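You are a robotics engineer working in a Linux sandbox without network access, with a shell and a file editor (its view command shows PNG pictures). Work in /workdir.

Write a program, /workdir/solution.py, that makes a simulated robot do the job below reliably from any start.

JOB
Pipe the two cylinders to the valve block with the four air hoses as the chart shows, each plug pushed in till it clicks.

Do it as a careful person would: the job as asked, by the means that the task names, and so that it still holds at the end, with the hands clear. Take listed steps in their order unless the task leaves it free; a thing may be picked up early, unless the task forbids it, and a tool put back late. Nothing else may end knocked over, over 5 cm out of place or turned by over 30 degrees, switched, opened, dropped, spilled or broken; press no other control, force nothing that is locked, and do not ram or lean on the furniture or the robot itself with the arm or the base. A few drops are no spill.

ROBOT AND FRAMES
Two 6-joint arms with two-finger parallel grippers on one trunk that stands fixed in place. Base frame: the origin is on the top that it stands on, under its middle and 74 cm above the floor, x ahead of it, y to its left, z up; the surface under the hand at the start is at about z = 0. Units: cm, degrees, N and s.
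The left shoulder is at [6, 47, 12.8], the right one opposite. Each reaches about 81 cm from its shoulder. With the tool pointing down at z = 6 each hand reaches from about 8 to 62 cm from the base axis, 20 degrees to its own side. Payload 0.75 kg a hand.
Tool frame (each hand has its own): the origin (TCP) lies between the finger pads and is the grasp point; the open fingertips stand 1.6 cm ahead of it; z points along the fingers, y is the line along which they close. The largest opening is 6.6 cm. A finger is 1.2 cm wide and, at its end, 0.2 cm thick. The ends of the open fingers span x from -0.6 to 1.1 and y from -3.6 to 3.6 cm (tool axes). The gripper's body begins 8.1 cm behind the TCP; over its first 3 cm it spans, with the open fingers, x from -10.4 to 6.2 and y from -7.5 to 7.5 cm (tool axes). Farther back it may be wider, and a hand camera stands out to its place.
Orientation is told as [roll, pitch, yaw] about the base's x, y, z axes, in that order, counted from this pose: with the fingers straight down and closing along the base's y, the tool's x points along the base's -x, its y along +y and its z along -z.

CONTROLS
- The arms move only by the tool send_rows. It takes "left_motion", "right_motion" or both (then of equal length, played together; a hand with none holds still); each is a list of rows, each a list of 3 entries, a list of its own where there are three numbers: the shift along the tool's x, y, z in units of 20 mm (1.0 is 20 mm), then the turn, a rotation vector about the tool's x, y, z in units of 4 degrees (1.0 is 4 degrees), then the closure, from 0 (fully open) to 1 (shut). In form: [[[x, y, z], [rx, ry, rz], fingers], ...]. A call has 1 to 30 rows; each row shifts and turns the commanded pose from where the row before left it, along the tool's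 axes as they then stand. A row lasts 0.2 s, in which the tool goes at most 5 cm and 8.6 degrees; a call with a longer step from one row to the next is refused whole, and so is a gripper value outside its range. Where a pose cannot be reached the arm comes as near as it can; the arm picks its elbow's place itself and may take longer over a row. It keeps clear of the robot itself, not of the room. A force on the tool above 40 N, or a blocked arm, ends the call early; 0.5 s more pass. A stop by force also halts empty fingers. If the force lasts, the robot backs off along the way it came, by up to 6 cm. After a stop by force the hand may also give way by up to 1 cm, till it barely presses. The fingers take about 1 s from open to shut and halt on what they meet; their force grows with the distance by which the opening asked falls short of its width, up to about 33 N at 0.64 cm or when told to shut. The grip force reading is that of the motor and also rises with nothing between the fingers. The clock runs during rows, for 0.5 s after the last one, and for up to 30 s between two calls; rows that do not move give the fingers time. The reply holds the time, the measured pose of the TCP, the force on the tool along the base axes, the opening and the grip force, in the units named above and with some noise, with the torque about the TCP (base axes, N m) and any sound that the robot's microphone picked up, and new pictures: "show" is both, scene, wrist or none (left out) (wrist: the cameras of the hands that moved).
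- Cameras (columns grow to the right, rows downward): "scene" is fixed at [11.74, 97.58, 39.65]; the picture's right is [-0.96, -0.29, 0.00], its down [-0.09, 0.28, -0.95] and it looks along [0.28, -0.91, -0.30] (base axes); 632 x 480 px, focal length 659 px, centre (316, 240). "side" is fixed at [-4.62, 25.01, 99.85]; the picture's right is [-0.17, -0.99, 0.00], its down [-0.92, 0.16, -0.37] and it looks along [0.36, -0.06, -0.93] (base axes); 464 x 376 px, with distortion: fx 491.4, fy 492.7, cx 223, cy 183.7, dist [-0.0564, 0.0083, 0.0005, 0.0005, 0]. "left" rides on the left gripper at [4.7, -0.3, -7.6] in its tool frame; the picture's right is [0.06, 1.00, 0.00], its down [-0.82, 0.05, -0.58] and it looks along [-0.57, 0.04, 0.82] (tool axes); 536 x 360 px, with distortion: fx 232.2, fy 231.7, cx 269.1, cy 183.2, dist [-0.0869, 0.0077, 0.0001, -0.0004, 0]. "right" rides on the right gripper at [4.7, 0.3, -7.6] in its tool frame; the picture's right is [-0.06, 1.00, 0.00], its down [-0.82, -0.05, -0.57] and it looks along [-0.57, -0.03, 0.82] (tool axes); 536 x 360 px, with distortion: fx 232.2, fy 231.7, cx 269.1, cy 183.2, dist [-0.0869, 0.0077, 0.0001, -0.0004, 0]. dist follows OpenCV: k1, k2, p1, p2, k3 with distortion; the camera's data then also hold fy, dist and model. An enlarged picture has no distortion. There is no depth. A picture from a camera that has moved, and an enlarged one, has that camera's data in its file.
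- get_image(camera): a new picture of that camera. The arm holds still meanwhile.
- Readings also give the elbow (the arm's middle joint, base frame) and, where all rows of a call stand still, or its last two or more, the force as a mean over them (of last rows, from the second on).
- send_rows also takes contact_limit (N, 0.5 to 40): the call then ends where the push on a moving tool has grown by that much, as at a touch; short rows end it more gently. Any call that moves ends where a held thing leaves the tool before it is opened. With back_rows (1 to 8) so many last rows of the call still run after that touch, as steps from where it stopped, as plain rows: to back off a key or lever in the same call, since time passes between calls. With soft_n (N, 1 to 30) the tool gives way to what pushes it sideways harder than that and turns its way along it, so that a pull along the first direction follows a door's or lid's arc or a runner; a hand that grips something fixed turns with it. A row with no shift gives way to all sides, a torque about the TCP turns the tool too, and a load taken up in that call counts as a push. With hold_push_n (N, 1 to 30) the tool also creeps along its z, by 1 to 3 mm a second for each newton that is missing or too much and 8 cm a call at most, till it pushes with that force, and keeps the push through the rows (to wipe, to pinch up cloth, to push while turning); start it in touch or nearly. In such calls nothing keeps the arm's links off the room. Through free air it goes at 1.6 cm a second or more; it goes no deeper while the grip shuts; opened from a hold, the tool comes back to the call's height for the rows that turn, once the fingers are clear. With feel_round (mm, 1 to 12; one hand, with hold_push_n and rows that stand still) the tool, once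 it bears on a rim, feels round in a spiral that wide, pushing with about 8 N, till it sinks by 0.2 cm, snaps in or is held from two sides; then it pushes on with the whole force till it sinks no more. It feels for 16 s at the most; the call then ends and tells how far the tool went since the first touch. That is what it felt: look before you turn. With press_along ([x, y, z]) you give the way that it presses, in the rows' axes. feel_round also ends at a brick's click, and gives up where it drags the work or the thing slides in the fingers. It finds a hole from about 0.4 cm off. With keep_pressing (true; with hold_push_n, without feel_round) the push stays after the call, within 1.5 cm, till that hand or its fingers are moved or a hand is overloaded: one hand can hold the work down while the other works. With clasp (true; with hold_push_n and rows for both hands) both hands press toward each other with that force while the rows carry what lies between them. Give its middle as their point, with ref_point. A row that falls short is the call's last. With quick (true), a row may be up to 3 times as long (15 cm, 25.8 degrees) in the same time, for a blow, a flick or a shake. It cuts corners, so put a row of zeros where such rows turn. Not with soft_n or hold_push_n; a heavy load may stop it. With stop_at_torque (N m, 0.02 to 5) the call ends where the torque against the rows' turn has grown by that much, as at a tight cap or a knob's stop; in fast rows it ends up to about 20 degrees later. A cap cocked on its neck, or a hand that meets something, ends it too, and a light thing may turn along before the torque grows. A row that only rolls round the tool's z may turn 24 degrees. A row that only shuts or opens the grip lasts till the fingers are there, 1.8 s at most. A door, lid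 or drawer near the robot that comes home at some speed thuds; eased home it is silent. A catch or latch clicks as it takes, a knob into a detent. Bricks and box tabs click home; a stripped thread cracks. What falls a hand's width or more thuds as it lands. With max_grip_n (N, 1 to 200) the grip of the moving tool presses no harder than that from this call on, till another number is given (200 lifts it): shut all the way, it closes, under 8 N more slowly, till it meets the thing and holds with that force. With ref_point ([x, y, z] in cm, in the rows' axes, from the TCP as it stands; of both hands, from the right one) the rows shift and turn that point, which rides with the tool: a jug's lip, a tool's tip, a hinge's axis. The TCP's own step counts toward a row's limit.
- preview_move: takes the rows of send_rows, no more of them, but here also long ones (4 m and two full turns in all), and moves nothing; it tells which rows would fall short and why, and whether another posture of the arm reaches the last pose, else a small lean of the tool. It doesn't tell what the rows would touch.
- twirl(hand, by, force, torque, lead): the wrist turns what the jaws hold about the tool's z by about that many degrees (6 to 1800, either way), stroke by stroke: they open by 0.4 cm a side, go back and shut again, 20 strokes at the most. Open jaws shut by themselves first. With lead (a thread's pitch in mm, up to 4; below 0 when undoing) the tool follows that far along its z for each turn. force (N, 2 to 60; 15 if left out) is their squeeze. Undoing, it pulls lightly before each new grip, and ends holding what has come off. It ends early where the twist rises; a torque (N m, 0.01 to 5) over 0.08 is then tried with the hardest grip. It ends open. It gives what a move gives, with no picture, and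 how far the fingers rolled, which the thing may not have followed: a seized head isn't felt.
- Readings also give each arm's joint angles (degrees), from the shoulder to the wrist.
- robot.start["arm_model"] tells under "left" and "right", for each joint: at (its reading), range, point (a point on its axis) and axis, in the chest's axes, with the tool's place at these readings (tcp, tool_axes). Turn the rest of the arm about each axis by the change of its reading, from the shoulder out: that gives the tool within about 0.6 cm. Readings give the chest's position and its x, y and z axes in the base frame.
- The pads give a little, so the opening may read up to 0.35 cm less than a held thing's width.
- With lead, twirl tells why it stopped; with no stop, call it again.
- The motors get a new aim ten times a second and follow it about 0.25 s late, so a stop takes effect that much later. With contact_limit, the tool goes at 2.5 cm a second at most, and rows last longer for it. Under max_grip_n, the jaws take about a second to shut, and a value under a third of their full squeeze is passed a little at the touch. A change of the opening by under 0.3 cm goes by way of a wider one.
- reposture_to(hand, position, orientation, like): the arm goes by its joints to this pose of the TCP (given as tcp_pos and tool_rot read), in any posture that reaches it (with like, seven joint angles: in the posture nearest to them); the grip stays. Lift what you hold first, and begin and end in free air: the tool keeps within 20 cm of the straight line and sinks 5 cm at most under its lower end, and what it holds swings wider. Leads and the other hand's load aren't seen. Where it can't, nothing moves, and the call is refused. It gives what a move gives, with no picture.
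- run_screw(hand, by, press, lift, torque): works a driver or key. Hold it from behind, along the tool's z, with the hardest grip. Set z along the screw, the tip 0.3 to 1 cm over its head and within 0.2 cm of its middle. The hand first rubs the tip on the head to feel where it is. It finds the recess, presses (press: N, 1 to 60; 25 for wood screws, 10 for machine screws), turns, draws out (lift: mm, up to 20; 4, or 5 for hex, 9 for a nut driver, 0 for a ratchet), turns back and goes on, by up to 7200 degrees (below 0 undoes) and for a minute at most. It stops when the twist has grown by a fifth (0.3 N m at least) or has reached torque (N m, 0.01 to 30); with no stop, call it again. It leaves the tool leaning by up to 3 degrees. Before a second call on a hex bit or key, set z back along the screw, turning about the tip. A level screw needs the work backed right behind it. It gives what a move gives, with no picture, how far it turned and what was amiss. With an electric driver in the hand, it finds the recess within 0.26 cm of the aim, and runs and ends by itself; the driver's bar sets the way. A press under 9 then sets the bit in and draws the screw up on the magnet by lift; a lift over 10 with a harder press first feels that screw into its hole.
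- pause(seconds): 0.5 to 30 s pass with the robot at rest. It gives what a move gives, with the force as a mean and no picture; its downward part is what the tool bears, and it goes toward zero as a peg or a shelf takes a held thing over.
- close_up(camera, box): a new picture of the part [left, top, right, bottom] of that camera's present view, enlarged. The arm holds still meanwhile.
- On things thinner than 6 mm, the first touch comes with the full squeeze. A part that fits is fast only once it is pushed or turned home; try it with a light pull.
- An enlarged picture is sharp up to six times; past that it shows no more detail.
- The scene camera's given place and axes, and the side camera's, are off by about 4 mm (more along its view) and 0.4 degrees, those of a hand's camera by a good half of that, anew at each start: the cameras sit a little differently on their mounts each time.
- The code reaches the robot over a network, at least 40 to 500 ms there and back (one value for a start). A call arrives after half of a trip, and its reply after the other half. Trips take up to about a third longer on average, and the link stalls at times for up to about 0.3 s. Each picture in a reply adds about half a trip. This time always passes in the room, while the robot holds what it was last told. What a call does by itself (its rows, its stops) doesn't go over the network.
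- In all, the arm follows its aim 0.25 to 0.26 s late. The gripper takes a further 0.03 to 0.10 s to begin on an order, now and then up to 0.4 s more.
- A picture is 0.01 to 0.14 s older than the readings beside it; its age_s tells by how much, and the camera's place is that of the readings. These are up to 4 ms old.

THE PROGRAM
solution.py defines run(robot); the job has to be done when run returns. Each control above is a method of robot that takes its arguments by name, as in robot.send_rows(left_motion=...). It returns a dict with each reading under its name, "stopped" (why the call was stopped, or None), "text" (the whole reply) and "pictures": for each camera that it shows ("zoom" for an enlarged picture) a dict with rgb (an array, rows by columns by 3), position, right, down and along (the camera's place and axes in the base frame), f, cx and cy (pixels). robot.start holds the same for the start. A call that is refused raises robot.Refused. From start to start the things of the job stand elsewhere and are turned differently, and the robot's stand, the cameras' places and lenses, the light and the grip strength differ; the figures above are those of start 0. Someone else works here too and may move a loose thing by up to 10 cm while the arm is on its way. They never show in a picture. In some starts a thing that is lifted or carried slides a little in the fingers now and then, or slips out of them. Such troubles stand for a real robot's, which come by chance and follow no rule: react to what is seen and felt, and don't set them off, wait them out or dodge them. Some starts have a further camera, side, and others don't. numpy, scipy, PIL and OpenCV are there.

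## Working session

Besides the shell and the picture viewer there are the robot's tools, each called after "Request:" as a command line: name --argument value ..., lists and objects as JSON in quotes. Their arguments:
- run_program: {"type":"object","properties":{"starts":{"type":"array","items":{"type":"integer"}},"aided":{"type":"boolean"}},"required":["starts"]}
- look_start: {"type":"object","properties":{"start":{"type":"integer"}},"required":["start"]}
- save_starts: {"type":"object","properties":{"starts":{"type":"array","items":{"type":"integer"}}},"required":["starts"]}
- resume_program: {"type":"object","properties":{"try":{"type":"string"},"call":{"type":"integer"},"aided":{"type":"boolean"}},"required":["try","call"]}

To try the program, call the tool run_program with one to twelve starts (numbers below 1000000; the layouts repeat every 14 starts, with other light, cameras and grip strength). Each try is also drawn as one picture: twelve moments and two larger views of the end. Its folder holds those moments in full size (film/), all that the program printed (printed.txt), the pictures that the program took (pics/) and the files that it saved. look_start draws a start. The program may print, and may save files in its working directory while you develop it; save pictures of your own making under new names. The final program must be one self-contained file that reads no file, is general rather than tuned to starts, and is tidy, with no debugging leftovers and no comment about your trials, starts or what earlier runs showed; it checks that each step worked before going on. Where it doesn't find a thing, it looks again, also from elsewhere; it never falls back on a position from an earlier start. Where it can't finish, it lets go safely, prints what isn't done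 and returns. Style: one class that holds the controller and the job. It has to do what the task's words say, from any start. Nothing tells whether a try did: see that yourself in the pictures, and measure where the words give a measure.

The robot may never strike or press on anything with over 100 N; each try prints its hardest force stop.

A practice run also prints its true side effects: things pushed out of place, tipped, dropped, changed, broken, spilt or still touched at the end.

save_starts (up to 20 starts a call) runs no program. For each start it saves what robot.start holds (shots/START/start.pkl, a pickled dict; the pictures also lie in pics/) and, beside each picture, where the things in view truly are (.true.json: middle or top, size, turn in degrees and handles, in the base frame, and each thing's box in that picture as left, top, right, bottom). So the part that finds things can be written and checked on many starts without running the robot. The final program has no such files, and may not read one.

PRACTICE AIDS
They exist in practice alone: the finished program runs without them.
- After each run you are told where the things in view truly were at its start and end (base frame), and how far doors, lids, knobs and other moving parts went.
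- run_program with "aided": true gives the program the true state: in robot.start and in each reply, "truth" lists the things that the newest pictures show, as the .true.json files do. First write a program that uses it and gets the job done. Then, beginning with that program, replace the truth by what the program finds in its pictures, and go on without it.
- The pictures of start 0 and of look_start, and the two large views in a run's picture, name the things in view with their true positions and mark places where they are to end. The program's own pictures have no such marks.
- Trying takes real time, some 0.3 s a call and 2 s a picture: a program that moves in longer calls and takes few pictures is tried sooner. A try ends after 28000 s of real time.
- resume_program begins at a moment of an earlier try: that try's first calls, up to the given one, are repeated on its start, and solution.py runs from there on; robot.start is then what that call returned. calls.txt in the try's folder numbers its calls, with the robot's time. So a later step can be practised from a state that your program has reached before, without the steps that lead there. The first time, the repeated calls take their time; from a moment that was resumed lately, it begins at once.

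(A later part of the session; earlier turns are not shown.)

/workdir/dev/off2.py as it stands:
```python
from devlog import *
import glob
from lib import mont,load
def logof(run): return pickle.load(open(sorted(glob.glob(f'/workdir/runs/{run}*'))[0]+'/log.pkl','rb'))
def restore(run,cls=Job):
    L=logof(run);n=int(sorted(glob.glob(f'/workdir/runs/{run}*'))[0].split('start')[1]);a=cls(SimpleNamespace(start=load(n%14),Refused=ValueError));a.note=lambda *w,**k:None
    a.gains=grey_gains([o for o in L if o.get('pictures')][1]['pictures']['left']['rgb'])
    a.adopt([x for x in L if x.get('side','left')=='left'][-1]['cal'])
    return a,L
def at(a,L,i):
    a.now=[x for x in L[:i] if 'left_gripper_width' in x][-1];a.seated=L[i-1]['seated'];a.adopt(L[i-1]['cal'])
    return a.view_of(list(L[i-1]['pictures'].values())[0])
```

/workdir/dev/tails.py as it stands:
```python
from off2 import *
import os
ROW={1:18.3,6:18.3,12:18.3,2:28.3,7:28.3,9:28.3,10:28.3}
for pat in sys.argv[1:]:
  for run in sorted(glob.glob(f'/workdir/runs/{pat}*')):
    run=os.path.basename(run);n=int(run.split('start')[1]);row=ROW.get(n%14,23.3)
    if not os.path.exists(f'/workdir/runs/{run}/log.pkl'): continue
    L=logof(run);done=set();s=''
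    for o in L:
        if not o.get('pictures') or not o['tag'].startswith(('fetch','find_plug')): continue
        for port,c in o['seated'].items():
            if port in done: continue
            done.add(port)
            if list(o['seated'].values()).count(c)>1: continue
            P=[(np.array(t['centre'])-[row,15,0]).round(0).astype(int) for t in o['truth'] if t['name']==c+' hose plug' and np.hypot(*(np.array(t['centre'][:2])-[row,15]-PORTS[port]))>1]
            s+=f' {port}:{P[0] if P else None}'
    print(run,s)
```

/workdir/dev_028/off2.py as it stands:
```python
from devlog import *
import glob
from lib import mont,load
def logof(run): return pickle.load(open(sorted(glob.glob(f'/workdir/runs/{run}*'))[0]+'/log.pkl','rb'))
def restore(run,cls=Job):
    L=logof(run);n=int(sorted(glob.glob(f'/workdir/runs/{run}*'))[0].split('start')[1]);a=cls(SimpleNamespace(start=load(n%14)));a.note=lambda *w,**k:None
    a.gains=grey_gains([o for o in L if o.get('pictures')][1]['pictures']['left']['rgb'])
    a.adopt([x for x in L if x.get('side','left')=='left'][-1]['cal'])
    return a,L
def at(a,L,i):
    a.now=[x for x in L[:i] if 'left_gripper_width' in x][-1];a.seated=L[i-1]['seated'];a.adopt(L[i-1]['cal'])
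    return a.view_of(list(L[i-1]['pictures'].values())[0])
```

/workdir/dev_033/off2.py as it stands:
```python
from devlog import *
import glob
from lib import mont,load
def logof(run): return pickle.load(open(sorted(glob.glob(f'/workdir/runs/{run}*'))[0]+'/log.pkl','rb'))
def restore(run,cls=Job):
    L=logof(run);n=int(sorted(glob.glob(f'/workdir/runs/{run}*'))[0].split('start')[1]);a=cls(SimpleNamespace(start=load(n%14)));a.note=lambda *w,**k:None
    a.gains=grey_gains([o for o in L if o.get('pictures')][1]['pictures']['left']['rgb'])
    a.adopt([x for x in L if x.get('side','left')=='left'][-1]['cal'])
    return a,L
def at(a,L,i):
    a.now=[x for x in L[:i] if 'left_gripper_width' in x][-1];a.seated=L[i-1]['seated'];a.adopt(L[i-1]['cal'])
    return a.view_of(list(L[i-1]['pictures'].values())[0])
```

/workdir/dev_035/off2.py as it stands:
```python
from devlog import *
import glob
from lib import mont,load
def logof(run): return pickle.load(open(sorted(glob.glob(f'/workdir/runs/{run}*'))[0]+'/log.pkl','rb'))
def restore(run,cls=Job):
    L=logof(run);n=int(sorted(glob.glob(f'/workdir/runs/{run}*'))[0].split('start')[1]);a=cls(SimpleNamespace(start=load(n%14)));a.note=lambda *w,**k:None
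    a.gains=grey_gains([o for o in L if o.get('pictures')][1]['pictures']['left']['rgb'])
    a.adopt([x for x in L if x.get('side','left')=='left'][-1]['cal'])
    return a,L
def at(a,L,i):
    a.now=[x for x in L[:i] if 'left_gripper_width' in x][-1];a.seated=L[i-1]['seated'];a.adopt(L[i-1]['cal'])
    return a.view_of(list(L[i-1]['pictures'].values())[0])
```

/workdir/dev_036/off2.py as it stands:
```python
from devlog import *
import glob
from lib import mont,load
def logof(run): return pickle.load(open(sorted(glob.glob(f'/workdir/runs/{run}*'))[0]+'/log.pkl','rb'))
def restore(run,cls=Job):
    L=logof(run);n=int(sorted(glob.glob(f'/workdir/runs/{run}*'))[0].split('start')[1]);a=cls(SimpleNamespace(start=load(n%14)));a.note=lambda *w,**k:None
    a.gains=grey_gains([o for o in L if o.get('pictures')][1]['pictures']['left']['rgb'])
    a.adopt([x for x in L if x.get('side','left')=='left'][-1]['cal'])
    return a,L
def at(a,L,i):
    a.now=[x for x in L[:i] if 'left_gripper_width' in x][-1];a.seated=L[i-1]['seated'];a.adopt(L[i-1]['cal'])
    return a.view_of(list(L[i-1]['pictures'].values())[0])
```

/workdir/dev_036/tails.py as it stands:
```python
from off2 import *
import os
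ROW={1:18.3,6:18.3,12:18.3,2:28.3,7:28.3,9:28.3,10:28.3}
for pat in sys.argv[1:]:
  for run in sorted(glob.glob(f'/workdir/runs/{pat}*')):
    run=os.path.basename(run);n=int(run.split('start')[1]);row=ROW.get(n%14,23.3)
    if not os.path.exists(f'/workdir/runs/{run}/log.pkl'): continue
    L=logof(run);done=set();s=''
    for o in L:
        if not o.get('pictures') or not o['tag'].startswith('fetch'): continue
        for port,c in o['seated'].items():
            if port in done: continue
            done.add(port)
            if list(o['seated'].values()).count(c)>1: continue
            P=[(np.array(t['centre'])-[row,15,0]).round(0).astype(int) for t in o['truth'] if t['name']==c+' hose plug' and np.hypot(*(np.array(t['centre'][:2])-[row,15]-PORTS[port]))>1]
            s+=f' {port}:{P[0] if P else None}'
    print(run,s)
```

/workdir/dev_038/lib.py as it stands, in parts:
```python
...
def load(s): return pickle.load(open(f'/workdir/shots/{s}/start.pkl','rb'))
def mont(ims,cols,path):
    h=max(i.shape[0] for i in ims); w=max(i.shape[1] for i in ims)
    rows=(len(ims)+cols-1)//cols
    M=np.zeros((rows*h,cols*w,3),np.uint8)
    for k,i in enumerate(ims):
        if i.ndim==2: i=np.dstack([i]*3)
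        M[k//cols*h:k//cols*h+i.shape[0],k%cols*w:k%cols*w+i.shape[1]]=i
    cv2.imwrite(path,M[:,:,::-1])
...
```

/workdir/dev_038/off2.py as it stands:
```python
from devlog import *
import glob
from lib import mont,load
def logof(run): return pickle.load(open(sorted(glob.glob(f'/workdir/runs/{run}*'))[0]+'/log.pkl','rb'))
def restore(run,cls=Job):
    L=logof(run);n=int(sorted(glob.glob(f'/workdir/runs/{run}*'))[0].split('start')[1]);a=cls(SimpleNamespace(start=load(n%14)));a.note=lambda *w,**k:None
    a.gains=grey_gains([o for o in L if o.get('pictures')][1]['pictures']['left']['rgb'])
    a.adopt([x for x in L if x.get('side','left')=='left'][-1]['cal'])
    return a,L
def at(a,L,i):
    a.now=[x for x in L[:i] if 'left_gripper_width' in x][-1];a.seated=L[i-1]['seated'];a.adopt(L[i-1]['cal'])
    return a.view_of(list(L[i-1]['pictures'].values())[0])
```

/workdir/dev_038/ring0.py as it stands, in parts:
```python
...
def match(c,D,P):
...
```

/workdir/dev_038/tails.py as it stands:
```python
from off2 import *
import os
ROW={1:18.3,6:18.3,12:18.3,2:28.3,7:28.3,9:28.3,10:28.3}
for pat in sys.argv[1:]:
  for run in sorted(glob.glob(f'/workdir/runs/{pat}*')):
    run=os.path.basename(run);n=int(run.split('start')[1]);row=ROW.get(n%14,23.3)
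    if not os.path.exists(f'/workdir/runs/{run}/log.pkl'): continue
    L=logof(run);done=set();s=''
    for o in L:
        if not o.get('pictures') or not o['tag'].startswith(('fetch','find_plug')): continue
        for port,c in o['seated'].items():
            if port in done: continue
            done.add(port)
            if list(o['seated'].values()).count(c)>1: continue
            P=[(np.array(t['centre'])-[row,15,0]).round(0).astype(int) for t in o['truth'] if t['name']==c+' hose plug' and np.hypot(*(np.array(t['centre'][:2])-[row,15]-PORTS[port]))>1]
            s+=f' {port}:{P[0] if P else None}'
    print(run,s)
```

Request:
run_program --starts '[25,28,33,29,30,31,34,36]' --aided true

```text
start 25: the program ran to its end; ended at 650 s after 425 calls; force stops 0; side effects: none; picture: runs/040_start25/film.png
truly, at the start (base frame, cm): blue air hose middle [44.1, 6.8, 0.3]; blue hose plug middle [43.0, 27.7, 0.6], turned -177.0 degrees; blue hose plug middle [45.4, -14.2, 0.6], turned 3.0 degrees; yellow air hose middle [35.5, 14.9, 1.4]; yellow hose plug middle [31.8, 34.9, 1.9], turned -104.0 degrees; yellow hose plug middle [36.7, -5.9, 0.6], turned 0.0 degrees; red air hose middle [47.7, 21.4, 0.4]; red hose plug middle [50.2, 42.1, 0.7], turned -16.0 degrees; red hose plug middle [45.5, 0.7, 0.7], turned 173.0 degrees; black air hose middle [38.0, 23.2, 0.3]; black hose plug middle [36.0, 44.1, 0.6], turned -171.0 degrees; black hose plug middle [40.0, 2.3, 0.6], turned 5.0 degrees; plug-in relay middle [31.8, -37.2, 2.0], turned -90.0 degrees; relay unit chassis middle [30.3, -56.0, 4.1], turned -90.0 degrees; plug-in relay middle [31.8, -32.4, 2.0], turned -90.0 degrees; power converter middle [25.8, -37.2, 1.8], turned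 -90.0 degrees
truly, at the end (base frame, cm): blue air hose middle [23.5, 20.1, 8.5]; blue hose plug middle [23.3, 20.3, 5.9], turned -21.0 degrees; blue hose plug middle [28.9, 31.4, 5.9], turned 51.0 degrees; yellow air hose middle [19.2, 4.7, 9.3]; yellow hose plug middle [23.4, 16.8, 5.9], turned -122.0 degrees; yellow hose plug middle [22.4, -1.5, 5.9], turned 174.0 degrees; red air hose middle [27.2, 21.4, 9.3]; red hose plug middle [23.3, 13.1, 5.9], turned -68.0 degrees; red hose plug middle [22.6, 31.5, 5.9], turned -145.0 degrees; black air hose middle [32.7, 3.0, 9.4]; black hose plug middle [28.9, -1.6, 5.9], turned -27.0 degrees; black hose plug middle [23.3, 9.5, 5.9], turned 77.0 degrees; power converter middle [25.8, -37.2, 1.8], turned -90.0 degrees; plug-in relay middle [31.8, -37.2, 2.0], turned -90.0 degrees; logic card middle [25.8, -32.4, 2.3], turned -90.0 degrees; terminal plug middle [19.8, -34.0, 1.7], turned -90.0 degrees
    > TROUBLE the plug has slipped in the fingers
DONE {'LIFT DOWN': 'black', 'LIFT UP': 'yellow', '4': 'black', '3': 'red', '2': 'yellow', '1': 'blue', 'LID DOWN': 'blue', 'LID UP': 'red'} 0

start 28: the program ran to its end; ended at 1020 s after 681 calls; force stops 0; side effects: none; picture: runs/040_start28/film.png
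truly, at the start (base frame, cm): blue air hose middle [42.7, 6.4, 0.3]; blue hose plug middle [43.2, 27.4, 0.6], turned 179.0 degrees; blue hose plug middle [42.2, -14.6, 0.6], turned 0.0 degrees; yellow air hose middle [38.1, 21.1, 0.3]; yellow hose plug middle [39.2, 42.0, 0.6], turned -4.0 degrees; yellow hose plug middle [36.8, 0.2, 0.6], turned 177.0 degrees; red air hose middle [48.9, 21.5, 0.4]; red hose plug middle [51.7, 42.2, 0.7], turned -12.0 degrees; red hose plug middle [46.3, 0.8, 0.6], turned 175.0 degrees; black air hose middle [41.3, 12.6, 0.5]; black hose plug middle [40.8, 33.6, 0.6], turned -180.0 degrees; black hose plug middle [45.4, -7.7, 0.6], turned 19.0 degrees; plug-in relay middle [31.8, -37.2, 2.0], turned -90.0 degrees; relay unit chassis middle [30.3, -56.0, 4.1], turned -90.0 degrees; plug-in relay middle [31.8, -32.4, 2.0], turned -90.0 degrees; power converter middle [25.8, -37.2, 1.8], turned -90.0 degrees
truly, at the end (base frame, cm): blue air hose middle [22.4, 28.5, 5.7]; blue hose plug middle [23.3, 20.3, 5.9], turned 16.0 degrees; blue hose plug middle [28.9, 31.5, 5.9], turned 65.0 degrees; yellow air hose middle [28.3, 4.8, 9.4]; yellow hose plug middle [23.3, 16.7, 6.0], turned -27.0 degrees; yellow hose plug middle [22.5, -1.5, 5.8], turned 83.0 degrees; red air hose middle [25.7, 26.6, 7.1]; red hose plug middle [22.6, 31.5, 5.9], turned 150.0 degrees; red hose plug middle [34.8, 33.1, 1.3], turned 15.0 degrees; black air hose middle [31.7, 1.4, 9.7]; black hose plug middle [23.3, 9.5, 5.9], turned -21.0 degrees; black hose plug middle [28.9, -1.5, 5.8], turned 137.0 degrees; power converter middle [25.8, -37.2, 1.8], turned -90.0 degrees; plug-in relay middle [31.8, -37.2, 2.0], turned -90.0 degrees; logic card middle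 [25.8, -32.4, 2.3], turned -90.0 degrees; terminal plug middle [19.8, -34.0, 1.7], turned -90.0 degrees
    > TROUBLE the plug has slipped in the fingers
    > TROUBLE the plug has slipped in the fingers
    > TROUBLE the plug has slipped in the fingers
    > TROUBLE the plug has slipped in the fingers
    > TROUBLE the plug is out of reach
ABORT

start 33: the program ran to its end; ended at 698 s after 402 calls; force stops 1, the hardest at 40 N; side effects: al black hose a is still touched; al black hose is still touched; picture: runs/040_start33/film.png
truly, at the start (base frame, cm): blue air hose middle [47.0, 8.8, 0.4]; blue hose plug middle [42.5, 29.0, 0.6], turned -158.0 degrees; blue hose plug middle [52.3, -11.0, 0.7], turned 14.0 degrees; yellow air hose middle [36.9, 22.0, 0.3]; yellow hose plug middle [37.1, 43.0, 0.6], turned -1.0 degrees; yellow hose plug middle [36.5, 1.0, 0.6], turned 179.0 degrees; red air hose middle [46.2, 20.1, 0.3]; red hose plug middle [45.8, 41.0, 0.6], turned 2.0 degrees; red hose plug middle [46.4, -0.9, 0.6], turned -179.0 degrees; black air hose middle [40.4, 20.5, 0.3]; black hose plug middle [40.6, 41.4, 0.7], turned 179.0 degrees; black hose plug middle [40.1, -0.5, 0.7], turned -1.0 degrees; plug-in relay middle [31.8, -22.8, 2.0], turned -90.0 degrees; red fuse middle [25.8, -22.8, 1.9], turned -90.0 degrees; plug-in relay middle [31.8, -27.6, 2.0], turned -90.0 degrees; terminal plug middle [19.8, -26.0, 1.7], turned -90.0 degrees
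truly, at the end (base frame, cm): blue air hose middle [35.4, 2.2, 2.7]; blue hose plug middle [40.2, 12.1, 0.7], turned -8.0 degrees; blue hose plug middle [33.5, 10.8, 2.0], turned -59.0 degrees; yellow air hose middle [20.2, 3.5, 8.5]; yellow hose plug middle [23.3, 16.7, 5.8], turned -18.0 degrees; yellow hose plug middle [22.5, -1.5, 5.8], turned 77.0 degrees; red air hose middle [44.5, 19.5, 0.3]; red hose plug middle [47.4, 40.3, 0.7], turned -8.0 degrees; red hose plug middle [40.8, -1.2, 0.7], turned -11.0 degrees; black air hose middle [29.2, 3.0, 11.3]; black hose plug middle [29.8, 0.6, 16.0], turned 164.0 degrees; black hose plug middle [23.4, 9.7, 6.0], turned 112.0 degrees; power converter middle [25.8, -37.2, 1.8], turned -90.0 degrees; logic card middle [25.8, -32.4, 2.3], turned -90.0 degrees; terminal plug middle [19.8, -34.0, 1.7], turned -90.0 degrees; plug-in relay middle [31.8, -37.2, 2.0], turned -90.0 degrees
    > TROUBLE the plug has slipped in the fingers
    > TROUBLE the plug is not seen between the fingers
    > TROUBLE the plug is not seen between the fingers
    > TROUBLE the plug is not seen between the fingers
    > TROUBLE the plug is not seen between the fingers
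ABORT

start 29: the program ran to its end; ended at 1135 s after 751 calls; force stops 0; side effects: none; picture: runs/040_start29/film.png
truly, at the start (base frame, cm): blue air hose middle [36.3, 7.5, 0.4]; blue hose plug middle [35.4, 28.5, 0.6], turned 0.0 degrees; blue hose plug middle [36.6, -13.5, 0.6], turned 180.0 degrees; yellow air hose middle [32.0, 5.7, 0.3]; yellow hose plug middle [31.3, 26.7, 0.6], turned 2.0 degrees; yellow hose plug middle [32.4, -15.2, 0.6], turned -179.0 degrees; red air hose middle [41.6, 14.5, 0.3]; red hose plug middle [41.7, 35.4, 0.6], turned 0.0 degrees; red hose plug middle [41.4, -6.5, 0.6], turned 180.0 degrees; black air hose middle [37.3, 21.3, 0.3]; black hose plug middle [40.5, 41.7, 0.7], turned 179.0 degrees; black hose plug middle [33.6, 0.9, 0.7], turned 178.0 degrees; plug-in relay middle [26.8, -22.8, 2.0], turned -90.0 degrees; air line chart middle [53.2, 15.0, 13.3], turned -90.0 degrees; red fuse middle [20.8, -22.8, 1.9], turned -90.0 degrees; plug-in relay middle [26.8, -27.6, 2.0], turned -90.0 degrees
truly, at the end (base frame, cm): blue air hose middle [26.0, 21.1, 7.1]; blue hose plug middle [18.3, 20.3, 5.9], turned -24.0 degrees; blue hose plug middle [23.9, 31.5, 5.9], turned 38.0 degrees; yellow air hose middle [6.6, 7.6, 6.2]; yellow hose plug middle [17.4, -1.4, 6.0], turned 143.0 degrees; yellow hose plug middle [9.3, 21.6, 0.8], turned 133.0 degrees; red air hose middle [24.0, 21.1, 7.7]; red hose plug middle [17.6, 31.4, 5.9], turned 28.0 degrees; red hose plug middle [18.3, 13.3, 5.9], turned 122.0 degrees; black air hose middle [26.9, 5.3, 7.2]; black hose plug middle [23.9, -1.5, 5.9], turned -42.0 degrees; black hose plug middle [18.4, 9.7, 5.9], turned 107.0 degrees; plug-in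 relay middle [26.8, -37.2, 2.0], turned -90.0 degrees; power converter middle [20.8, -37.2, 1.8], turned -90.0 degrees; plug-in relay middle [26.8, -32.4, 2.0], turned -90.0 degrees; logic card middle [20.8, -32.4, 2.3], turned -90.0 degrees
    > TROUBLE the hose could not be taken
    > TROUBLE the hose could not be taken
    > TROUBLE another hose lies between the fingers
    > TROUBLE another hose lies between the fingers
    > TROUBLE the plug sits too awkwardly in the fingers
ABORT

start 30: the program ran to its end; ended at 851 s after 552 calls; force stops 0; side effects: none; picture: runs/040_start30/film.png
truly, at the start (base frame, cm): blue air hose middle [51.5, 8.7, 0.4]; blue hose plug middle [48.3, 29.4, 0.6], turned -167.0 degrees; blue hose plug middle [53.8, -12.1, 0.6], turned 7.0 degrees; yellow air hose middle [40.9, 7.4, 0.3]; yellow hose plug middle [41.3, 28.4, 0.6], turned -1.0 degrees; yellow hose plug middle [40.4, -13.6, 0.6], turned 179.0 degrees; red air hose middle [50.7, 19.4, 0.3]; red hose plug middle [50.1, 40.2, 0.6], turned 6.0 degrees; red hose plug middle [50.6, -1.4, 0.6], turned -171.0 degrees; black air hose middle [43.9, 20.4, 0.3]; black hose plug middle [43.7, 41.4, 0.7], turned -179.0 degrees; black hose plug middle [44.2, -0.5, 0.7], turned 1.0 degrees; plug-in relay middle [36.8, -22.8, 2.0], turned -90.0 degrees; red fuse middle [30.8, -22.8, 1.9], turned -90.0 degrees; plug-in relay middle [36.8, -27.6, 2.0], turned -90.0 degrees; yellow fuse middle [30.8, -27.6, 1.9], turned -90.0 degrees
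truly, at the end (base frame, cm): blue air hose middle [37.3, 21.2, 9.4]; blue hose plug middle [28.4, 20.4, 6.4], turned -17.0 degrees; blue hose plug middle [34.0, 31.2, 6.3], turned 23.0 degrees; yellow air hose middle [24.7, 3.9, 8.6]; yellow hose plug middle [28.3, 16.7, 5.9], turned -13.0 degrees; yellow hose plug middle [27.5, -1.5, 5.8], turned 85.0 degrees; red air hose middle [38.6, 6.7, 4.2]; red hose plug middle [30.2, 19.0, 4.7], turned -140.0 degrees; red hose plug middle [32.3, 5.2, 1.5], turned -7.0 degrees; black air hose middle [37.3, 3.8, 7.5]; black hose plug middle [33.9, -1.6, 5.9], turned -38.0 degrees; black hose plug middle [28.2, 9.6, 5.9], turned 111.0 degrees; terminal plug middle [24.8, -34.0, 1.7], turned -90.0 degrees; power converter middle [30.8, -37.2, 1.8], turned -90.0 degrees; logic card middle [30.8, -32.4, 2.3], turned -90.0 degrees; plug-in relay middle [36.8, -37.2, 2.0], turned -90.0 degrees
    > TROUBLE no red plug was found within reach
    > TROUBLE no red plug was found within reach
    > TROUBLE no red plug was found within reach
    > TROUBLE no red plug was found within reach
    > TROUBLE no red plug was found within reach
ABORT

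start 31: the program ran to its end; ended at 486 s after 344 calls; force stops 0; side effects: none; picture: runs/040_start31/film.png
truly, at the start (base frame, cm): blue air hose middle [45.2, 23.9, 0.3]; blue hose plug middle [48.9, 44.6, 0.6], turned 170.0 degrees; blue hose plug middle [41.8, 3.2, 0.6], turned -9.0 degrees; yellow air hose middle [36.4, 24.7, 0.3]; yellow hose plug middle [35.2, 45.6, 0.6], turned 3.0 degrees; yellow hose plug middle [37.3, 3.7, 0.6], turned -177.0 degrees; red air hose middle [44.5, 9.1, 0.4]; red hose plug middle [43.8, 30.0, 0.7], turned -159.0 degrees; red hose plug middle [43.7, -11.9, 0.6], turned -4.0 degrees; black air hose middle [41.8, 16.9, 0.3]; black hose plug middle [43.4, 37.8, 0.7], turned 175.0 degrees; black hose plug middle [40.4, -4.0, 0.7], turned -3.0 degrees; plug-in relay middle [31.8, -22.8, 2.0], turned -90.0 degrees; red fuse middle [25.8, -22.8, 1.9], turned -90.0 degrees; terminal plug middle [19.8, -26.0, 1.7], turned -90.0 degrees; plug-in relay middle [31.8, -27.6, 2.0], turned -90.0 degrees
truly, at the end (base frame, cm): blue air hose middle [31.9, 22.0, 9.0]; blue hose plug middle [23.3, 20.3, 5.9], turned -34.0 degrees; blue hose plug middle [29.0, 31.5, 5.9], turned 49.0 degrees; yellow air hose middle [21.8, 3.0, 7.7]; yellow hose plug middle [23.2, 16.8, 5.9], turned -18.0 degrees; yellow hose plug middle [22.5, -1.6, 5.8], turned 76.0 degrees; red air hose middle [18.7, 18.0, 8.6]; red hose plug middle [22.5, 31.4, 5.9], turned -109.0 degrees; red hose plug middle [23.2, 13.2, 5.9], turned 133.0 degrees; black air hose middle [32.7, 3.9, 10.8]; black hose plug middle [28.9, -1.6, 5.9], turned -27.0 degrees; black hose plug middle [23.3, 9.6, 5.8], turned 121.0 degrees; power converter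 middle [25.8, -37.2, 1.8], turned -90.0 degrees; plug-in relay middle [31.8, -37.2, 2.0], turned -90.0 degrees; logic card middle [25.8, -32.4, 2.3], turned -90.0 degrees; terminal plug middle [19.8, -34.0, 1.7], turned -90.0 degrees
DONE {'LIFT DOWN': 'black', 'LIFT UP': 'yellow', '4': 'black', '3': 'red', '2': 'yellow', '1': 'blue', 'LID DOWN': 'blue', 'LID UP': 'red'} 0

start 34: the program ran to its end; ended at 599 s after 465 calls; force stops 0; side effects: none; picture: runs/040_start34/film.png
truly, at the start (base frame, cm): blue air hose middle [34.4, 24.4, 0.4]; blue hose plug middle [30.4, 45.0, 0.6], turned -168.0 degrees; blue hose plug middle [38.2, 3.8, 0.6], turned 6.0 degrees; yellow air hose middle [31.4, 15.0, 0.3]; yellow hose plug middle [29.4, 35.8, 0.6], turned 12.0 degrees; yellow hose plug middle [31.5, -6.0, 0.6], turned -180.0 degrees; red air hose middle [39.9, 14.1, 0.3]; red hose plug middle [40.0, 35.1, 0.6], turned 0.0 degrees; red hose plug middle [39.7, -6.9, 0.6], turned 180.0 degrees; black air hose middle [35.4, 15.2, 0.3]; black hose plug middle [36.7, 36.1, 0.6], turned 178.0 degrees; black hose plug middle [34.7, -5.7, 0.6], turned -1.0 degrees; leaflet middle [52.2, -63.0, 13.3], turned -90.0 degrees; plug-in relay middle [26.8, -37.2, 2.0], turned -90.0 degrees; main board middle [38.8, -30.0, 2.5], turned -90.0 degrees; relay unit chassis middle [25.3, -56.0, 4.1], turned -90.0 degrees
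truly, at the end (base frame, cm): blue air hose middle [25.9, 21.3, 11.8]; blue hose plug middle [18.2, 20.3, 5.9], turned -110.0 degrees; blue hose plug middle [24.0, 31.5, 5.9], turned 95.0 degrees; yellow air hose middle [14.6, 4.4, 10.7]; yellow hose plug middle [18.2, 16.7, 5.9], turned -14.0 degrees; yellow hose plug middle [17.6, -1.5, 5.9], turned 24.0 degrees; red air hose middle [23.3, 21.6, 9.9]; red hose plug middle [17.5, 31.4, 5.9], turned 23.0 degrees; red hose plug middle [18.2, 13.1, 5.9], turned 164.0 degrees; black air hose middle [27.3, 3.2, 6.6]; black hose plug middle [23.9, -1.6, 5.9], turned -39.0 degrees; black hose plug middle [18.4, 9.7, 5.9], turned 127.0 degrees; plug-in relay middle [26.8, -37.2, 2.0], turned -90.0 degrees; power converter middle [20.8, -37.2, 1.8], turned -90.0 degrees; plug-in relay middle [26.8, -32.4, 2.0], turned -90.0 degrees; logic card middle [20.8, -32.4, 2.3], turned -90.0 degrees
DONE {'LIFT DOWN': 'black', 'LIFT UP': 'yellow', '4': 'black', '3': 'red', '2': 'yellow', '1': 'blue', 'LID DOWN': 'blue', 'LID UP': 'red'} 0

start 36: the program ran to its end; ended at 707 s after 444 calls; force stops 0; side effects: none; picture: runs/040_start36/film.png
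truly, at the start (base frame, cm): blue air hose middle [41.9, 23.6, 0.3]; blue hose plug middle [42.3, 44.6, 0.6], turned 179.0 degrees; blue hose plug middle [41.7, 2.7, 0.6], turned -1.0 degrees; yellow air hose middle [35.5, 15.7, 0.3]; yellow hose plug middle [35.1, 36.7, 0.6], turned 1.0 degrees; yellow hose plug middle [35.7, -5.2, 0.6], turned -179.0 degrees; red air hose middle [46.6, 8.8, 0.3]; red hose plug middle [45.2, 29.8, 0.6], turned 4.0 degrees; red hose plug middle [47.8, -12.1, 0.6], turned -177.0 degrees; black air hose middle [40.3, 10.1, 0.3]; black hose plug middle [40.0, 31.0, 0.7], turned -179.0 degrees; black hose plug middle [40.7, -10.9, 0.7], turned 1.0 degrees; plug-in relay middle [31.8, -22.8, 2.0], turned -90.0 degrees; red fuse middle [25.8, -22.8, 1.9], turned -90.0 degrees; plug-in relay middle [31.8, -27.6, 2.0], turned -90.0 degrees; yellow fuse middle [25.8, -27.6, 1.9], turned -90.0 degrees
truly, at the end (base frame, cm): blue air hose middle [32.1, 22.2, 8.4]; blue hose plug middle [23.3, 20.3, 5.9], turned -21.0 degrees; blue hose plug middle [29.0, 31.5, 5.9], turned 41.0 degrees; yellow air hose middle [19.6, 4.2, 8.5]; yellow hose plug middle [23.3, 16.7, 5.9], turned -17.0 degrees; yellow hose plug middle [22.5, -1.5, 5.8], turned 80.0 degrees; red air hose middle [19.5, 18.2, 8.1]; red hose plug middle [22.6, 31.5, 5.9], turned -122.0 degrees; red hose plug middle [23.3, 13.1, 5.9], turned 152.0 degrees; black air hose middle [32.7, 3.1, 9.7]; black hose plug middle [28.9, -1.5, 5.8], turned -39.0 degrees; black hose plug middle [23.3, 9.5, 5.9], turned 93.0 degrees; power converter middle [25.8, -37.2, 1.8], turned -90.0 degrees; logic card middle [25.8, -32.4, 2.3], turned -90.0 degrees; plug-in relay middle [31.8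, -37.2, 2.0], turned -90.0 degrees; terminal plug middle [19.8, -34.0, 1.7], turned -90.0 degrees
    > TROUBLE the plug has slipped in the fingers
    > TROUBLE the plug does not come out
DONE {'LIFT DOWN': 'black', 'LIFT UP': 'yellow', '4': 'black', '3': 'red', '2': 'yellow', '1': 'blue', 'LID DOWN': 'blue', 'LID UP': 'red'} 0
```

```bash
cd /workdir/dev; cat > ev.py <<'EOF'
import sys,re,glob
for pat in sys.argv[1:]:
  for run in sorted(glob.glob(f'/workdir/runs/{pat}*')):
    print('\n==',run[14:],end='');n='';chk=None
    for l in open(run+'/trace.txt'):
        l=l.rstrip()
        m=re.match(r'(\d+) ',l)
        if m:n=m.group(1)
        if 'TROUBLE' in l: print(f'\n  {n} !',l[14:110],end='')
        elif m and re.search(r'pop|thud|passed its',l): print(f'\n  ',' '.join(l.split()[:2]),l[l.index('['):l.index(']')+1],l[l.rindex('['):][:30] if 'heard' in l else 'FORCE',end='')
        elif 'RESULT' in l: print(f' {n}:{l[13:l.index("[")].replace(" True ","+").replace(" False ","-")}',end='')
        elif re.search('> (edge|catch|hold) ',l): print(f' {n}{re.sub(r"(\.\d)\d+",r"\1",l[4:])[:40]}',end='')
        elif '> check' in l and not '[1. 1. 1. 1. 1. 1. 1.]' in l:
            p=l[12:l.index('[')]
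            if p!=chk: print(f' {n}?{p}',end='')
            chk=p
print()
EOF
python ev.py 040; python tails.py 040
```

```text
== 040_start25 21> edge red 1.1 1.8 27.1 23> catch 1.1 [-0.1  9.6   0.3 ] 23> hold [22.6 -5.8  0.3 ] [-0.0 -1.    0. 115:LIFT DOWN+ 160:4+
  178 ! the plug has slipped in the fingers 209:2+ 243:LIFT UP+ 298:1+ 328:LID DOWN+ 365:LID UP+ 403:3+
== 040_start28 21> edge red 1.1 3.3 27.2 23> catch 1.1 [-0.1  5.4  0.3 ] 23> hold [ 23.4 -10.1   0.3 ] [-0.0 -1.   
  114 ! stopped in row 1 (left hand): the held thing left the tool; the commanded pose is now the measur
  145 ! another hose lies between the fingers 207:LIFT DOWN+ 246:4+
  265 ! the plug has slipped in the fingers 299:2+ 329:LIFT UP+ 362:1+ 384?LID DOWN 
   401 lead<bear [-0.71  4.97  8.51] ['heard: pop'] 421:1+
   462 lead<bear [-0.81  4.88  8.55] ['heard: pop'] 486:1-
  488 ! the plug has slipped in the fingers
  507 ! the plug has slipped in the fingers 544:1+ 577:LID DOWN-
  579 ! the plug has slipped in the fingers
  597 ! the plug has slipped in the fingers 631:LID DOWN+ 668:LID UP+
  681 ! the plug is out of reach
== 040_start29 56:LIFT DOWN+ 82?4 
   105 lead<bear [  4.85 -17.15  11.28] ['heard: pop'] 125:LIFT DOWN+ 173:4+ 208:2+ 230?LIFT UP 
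  244 ! the plug is not between the fingers 278:1+ 311:LID DOWN+ 361:LID UP- 380:LID UP+ 413:3+ 427?4  441> edge yellow 1.0 1.0 23.2 445> catch 0.7 [-0.4 20.8  0.3] 445> hold [16.0  8.4  0.3 ] [-0.6 -0.7 -0. 
  454 ! the hose could not be taken 461> catch 0.9 [-0.0 20.8   0.3 ] 461> hold [16.6  8.1  0.3 ] [-0.6 -0.8 -0. 
  470 ! the hose could not be taken 475> catch 0.7 [-0.4 20.8  0.3] 475> hold [16.3  7.8  0.3 ] [-0.7  -0.7 -0.
   485 tow<take_hose [20.48 30.89  3.75] ['heard: pop'] 520?2 
  555 ! another hose lies between the fingers
  579 ! another hose lies between the fingers 626:2+
  644 ! the plug sits too awkwardly in the fingers 684:LIFT UP- 699:LIFT UP+
   704 check_port<check_all [-6.85 -4.12 21.34] ['heard: pop'] 705?LIFT DOWN  709?4  713?2 
   714 check_port<check_all [-2.81 19.03 20.72] ['heard: thud']
== 040_start30 21> edge blue 0.8 0.4 -27.4 36> catch 0.3 [ -0.4  -19.3   0.3 ] 38> catch 0.2 [ -0.4  -19.1   0.3 ] 73:LIFT DOWN+ 97?4 
   118 lead<relax [  4.89 -16.34   7.98] ['heard: pop'] 140:LIFT DOWN+ 191:4+ 234:2+ 269:LIFT UP+ 306:1+ 334:LID DOWN+
  369 ! another hose lies between the fingers
   399 swing_tail<connect [12.  21.3 35.9] ['heard: thud']
  399 ! stopped in row 25 (left hand): the held thing left the tool; the commanded pose is now the measu 418?LID UP 
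  424 ! no red plug was found within reach
  452 ! no red plug was found within reach
  477 ! no red plug was found within reach
  502 ! no red plug was found within reach
  527 ! no red plug was found within reach
  552 ! no red plug was found within reach
== 040_start31 21> edge blue 1.2 0.5 29.5 58:LIFT DOWN+ 116:4+ 154:2+ 186:LIFT UP+ 220:1+ 253:LID DOWN+ 291:LID UP+ 322:3+
== 040_start33 21> edge blue 0.8 4.0 -26.4 36> catch 1.1 [ -0.1 -19.1   0.3 ] 36> hold [23.9 -3.8   0.3 ] [0.0 1.   0.   116:LIFT DOWN+ 151:4+ 183:2+ 214:LIFT UP+
   245 swing_tail<connect [ 13.76 -17.02  16.11] FORCE
  245 ! stopped in row 10 (left hand): the force on the tool passed its limit at 40 N (the readings are 
   247 let_go<connect_all [13.66 32.67 11.49] ['heard: pop'] 252?LIFT DOWN  260?4 
  281 ! the plug has slipped in the fingers
  301 ! the plug is not seen between the fingers
  321 ! the plug has slipped in the fingers
  341 ! the plug is not seen between the fingers
  361 ! the plug is not seen between the fingers
  381 ! the plug is not seen between the fingers
  402 ! the plug is not seen between the fingers
== 040_start34 54:LIFT DOWN+ 87:4+ 119:2+ 151:LIFT UP+ 189:1+ 243:LID DOWN+ 283:LID UP+ 307?3 
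   327 lead<bear [-1.67 15.89  7.51] ['heard: pop'] 347:LID UP+
   391 lead<relax [-1.69 16.01  7.52] ['heard: pop'] 412:LID UP+ 443:3+ 449?LIFT DOWN  453?4 
== 040_start36 52:LIFT DOWN+ 93:4+ 123:2+
  147 ! the plug has slipped in the fingers 180:LIFT UP+ 210:1+ 244:LID DOWN+ 279:LID UP+ 301?3 
  326 ! the plug does not come out 357?LID UP 
   370 lead<bear [-0.27 17.38  7.29] ['heard: pop'] 390:LID UP+ 422:3+
040_start25 
040_start28 
040_start29 
040_start30 
040_start31 
040_start33 
040_start34 
040_start36 
```

```bash
cd /workdir/dev; for r in 28 25 36 33; do echo == $r; grep -B3 "TROUBLE the plug \(has slipped\|is not seen\)" ../runs/040_start$r/trace.txt | grep -v "^--\|TROUBLE" | cut -c1-120 | grep "PIC\|held"; done; python - <<'EOF'
from off2 import *
ims=[]
for r,I in ((28,(265,488,507,579,597)),(25,(178,)),(36,(147,)),(33,(281,301))):
    F=pickle.load(open(f'/workdir/runs/040_start{r}/fits.pkl','rb'))
    for i in I:
        ims+= [cv2.imdecode(j,1)[...,::-1][:,100:436] for n,k,j in F if n==i and k=='held']
mont(ims,5,'/workdir/v/a.png')
EOF
```

```text
== 28
265 PIC check_hold<take ('yellow', array([13.5, 26.4,  6.9]), 90)  
    > held [-0.66  0.02 -0.21] 57.6 0.4 0.7 sh [0.15 0.  ]
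488 PIC sight_port<insert ('blue', array([-0.4,  5.4,  6.2]), 12)  
    > held [-0.49  0.02 -0.33] 61.7 -0.7 0.63 sh [-0.04  0.  ]
507 PIC check_hold<take ('blue', array([18.9, 33. ,  7.7]), 68)  
    > held [-0.1   0.02  0.01] 33.7 0.9 0.32 sh [0.06 0.  ]
579 PIC sight_port<insert ('blue', array([ 5.9, 16.8,  6.2]), 12)  
    > held [-0.52  0.01 -0.39] 51.9 -0.1 0.5 sh [-0.08  0.  ]
597 PIC check_hold<take ('blue', array([17.8, 27.1,  7.6]), 66)  
    > held [-0.02  0.02 -0.03] 34.1 0.1 0.37 sh [-0.02  0.  ]
== 25
178 PIC check_hold<take ('yellow', array([10.2, 21. ,  7.9]), 66)  
    > held [-0.09  0.04  0.12] 37.5 0.8 0.43 sh [0.15 0.  ]
== 36
147 PIC sight_port<insert ('yellow', array([ -0.9, -16.6,   7.6]), 1)  
    > held [ 0.72 -0.01 -0.57] 68.2 1.4 0.29 sh [-0.86  0.  ]
== 33
281 PIC check_hold<insert ('black', array([  6.6, -14.5,  15.8]), 3)  
    > held [ 1.69  0.15 -0.01] 77.5 4.6 0.31 sh [-0.85  0.  ]
301 PIC check_hold<insert ('black', array([  6.6, -14.3,  15.8]), 2)  
    > held [1.61 0.28 0.25] 75.0 4.3 0.11 sh [-0.59  0.  ]
321 PIC check_hold<insert ('black', array([  6.6, -14.4,  15.7]), 3)  
    > held [1.55 0.26 0.02] 76.7 4.6 0.28 sh [-0.75  0.  ]
341 PIC check_hold<insert ('black', array([  6.7, -14.2,  15.6]), 4)  
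    > held [ 1.04  0.24 -0.27] 69.9 0.1 0.12 sh [-0.75  0.  ]
361 PIC check_hold<insert ('black', array([  6.7, -14.4,  16. ]), 2)  
    > held [1.14 0.25 0.13] 60.8 1.0 0.08 sh [-0.46  0.  ]
381 PIC check_hold<insert ('black', array([  6.4, -14.1,  16. ]), 0)  
    > held [ 0.25  0.06 -0.45] 65.3 -0.4 0.13 sh [-0.51  0.  ]
402 PIC check_hold<insert ('black', array([  6.5, -14.4,  16. ]), 1)  
    > held [ 0.63  0.28 -0.76] 65.6 1.3 0.15 sh [-0.97  0.  ]
```

```bash
cd /workdir; ls; wc -l dev/*.py; cat solution.py
```

```text
black.pkl
black2.pkl
blkf.pkl
dev
dev_016
dev_024
dev_028
dev_033
dev_035
dev_036
dev_038
lying.pkl
pics
runs
shots
solution.py
start0
survey.pkl
v
     8 dev/a.py
   111 dev/aid2.py
    66 dev/aided.py
   295 dev/arm.py
    40 dev/ba0.py
    20 dev/ba1.py
    11 dev/ba2.py
    25 dev/blk2.py
    10 dev/blk3.py
    11 dev/blk4.py
    24 dev/blk5.py
    14 dev/blk6.py
    21 dev/blk7.py
    18 dev/blk_collect.py
    13 dev/blk_test.py
    30 dev/calrun.py
    94 dev/ctl.py
    43 dev/design.py
    46 dev/design_r.py
    41 dev/devlog.py
    20 dev/dry.py
    11 dev/drytest.py
     4 dev/ed.py
    17 dev/ev.py
    12 dev/exp1.py
    69 dev/exp_peel.py
    60 dev/exp_push.py
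    18 dev/exp_swing.py
    33 dev/fake.py
    18 dev/fin.py
     7 dev/fits.py
    35 dev/fric.py
    11 dev/hl.py
    26 dev/holds.py
    15 dev/lay.py
    45 dev/lib.py
    65 dev/model_ba.py
     9 dev/mont.py
    22 dev/off.py
    12 dev/off2.py
   160 dev/p1_geo.py
   337 dev/p2_see.py
   350 dev/p3_arm.py
   794 dev/p4_job.py
    79 dev/plan.py
    62 dev/ring0.py
    22 dev/servo0.py
    23 dev/servo1.py
    11 dev/show.py
    27 dev/stiff.py
    16 dev/strip.py
    14 dev/t_catch.py
    14 dev/t_chart.py
    18 dev/t_find.py
    17 dev/t_find2.py
    13 dev/t_held.py
     8 dev/t_lying.py
    15 dev/t_lying2.py
    22 dev/t_model.py
    53 dev/t_ring2.py
    12 dev/t_stand.py
     7 dev/t_tip.py
    12 dev/t_trace.py
    17 dev/t_trace2.py
    17 dev/tag.py
    17 dev/tails.py
    16 dev/tl.py
    16 dev/vw.py
    14 dev/zh.py
  3633 total
import sys; sys.path.insert(0,'/workdir/dev')
from devlog import *
def run(robot): X(robot).go()
```

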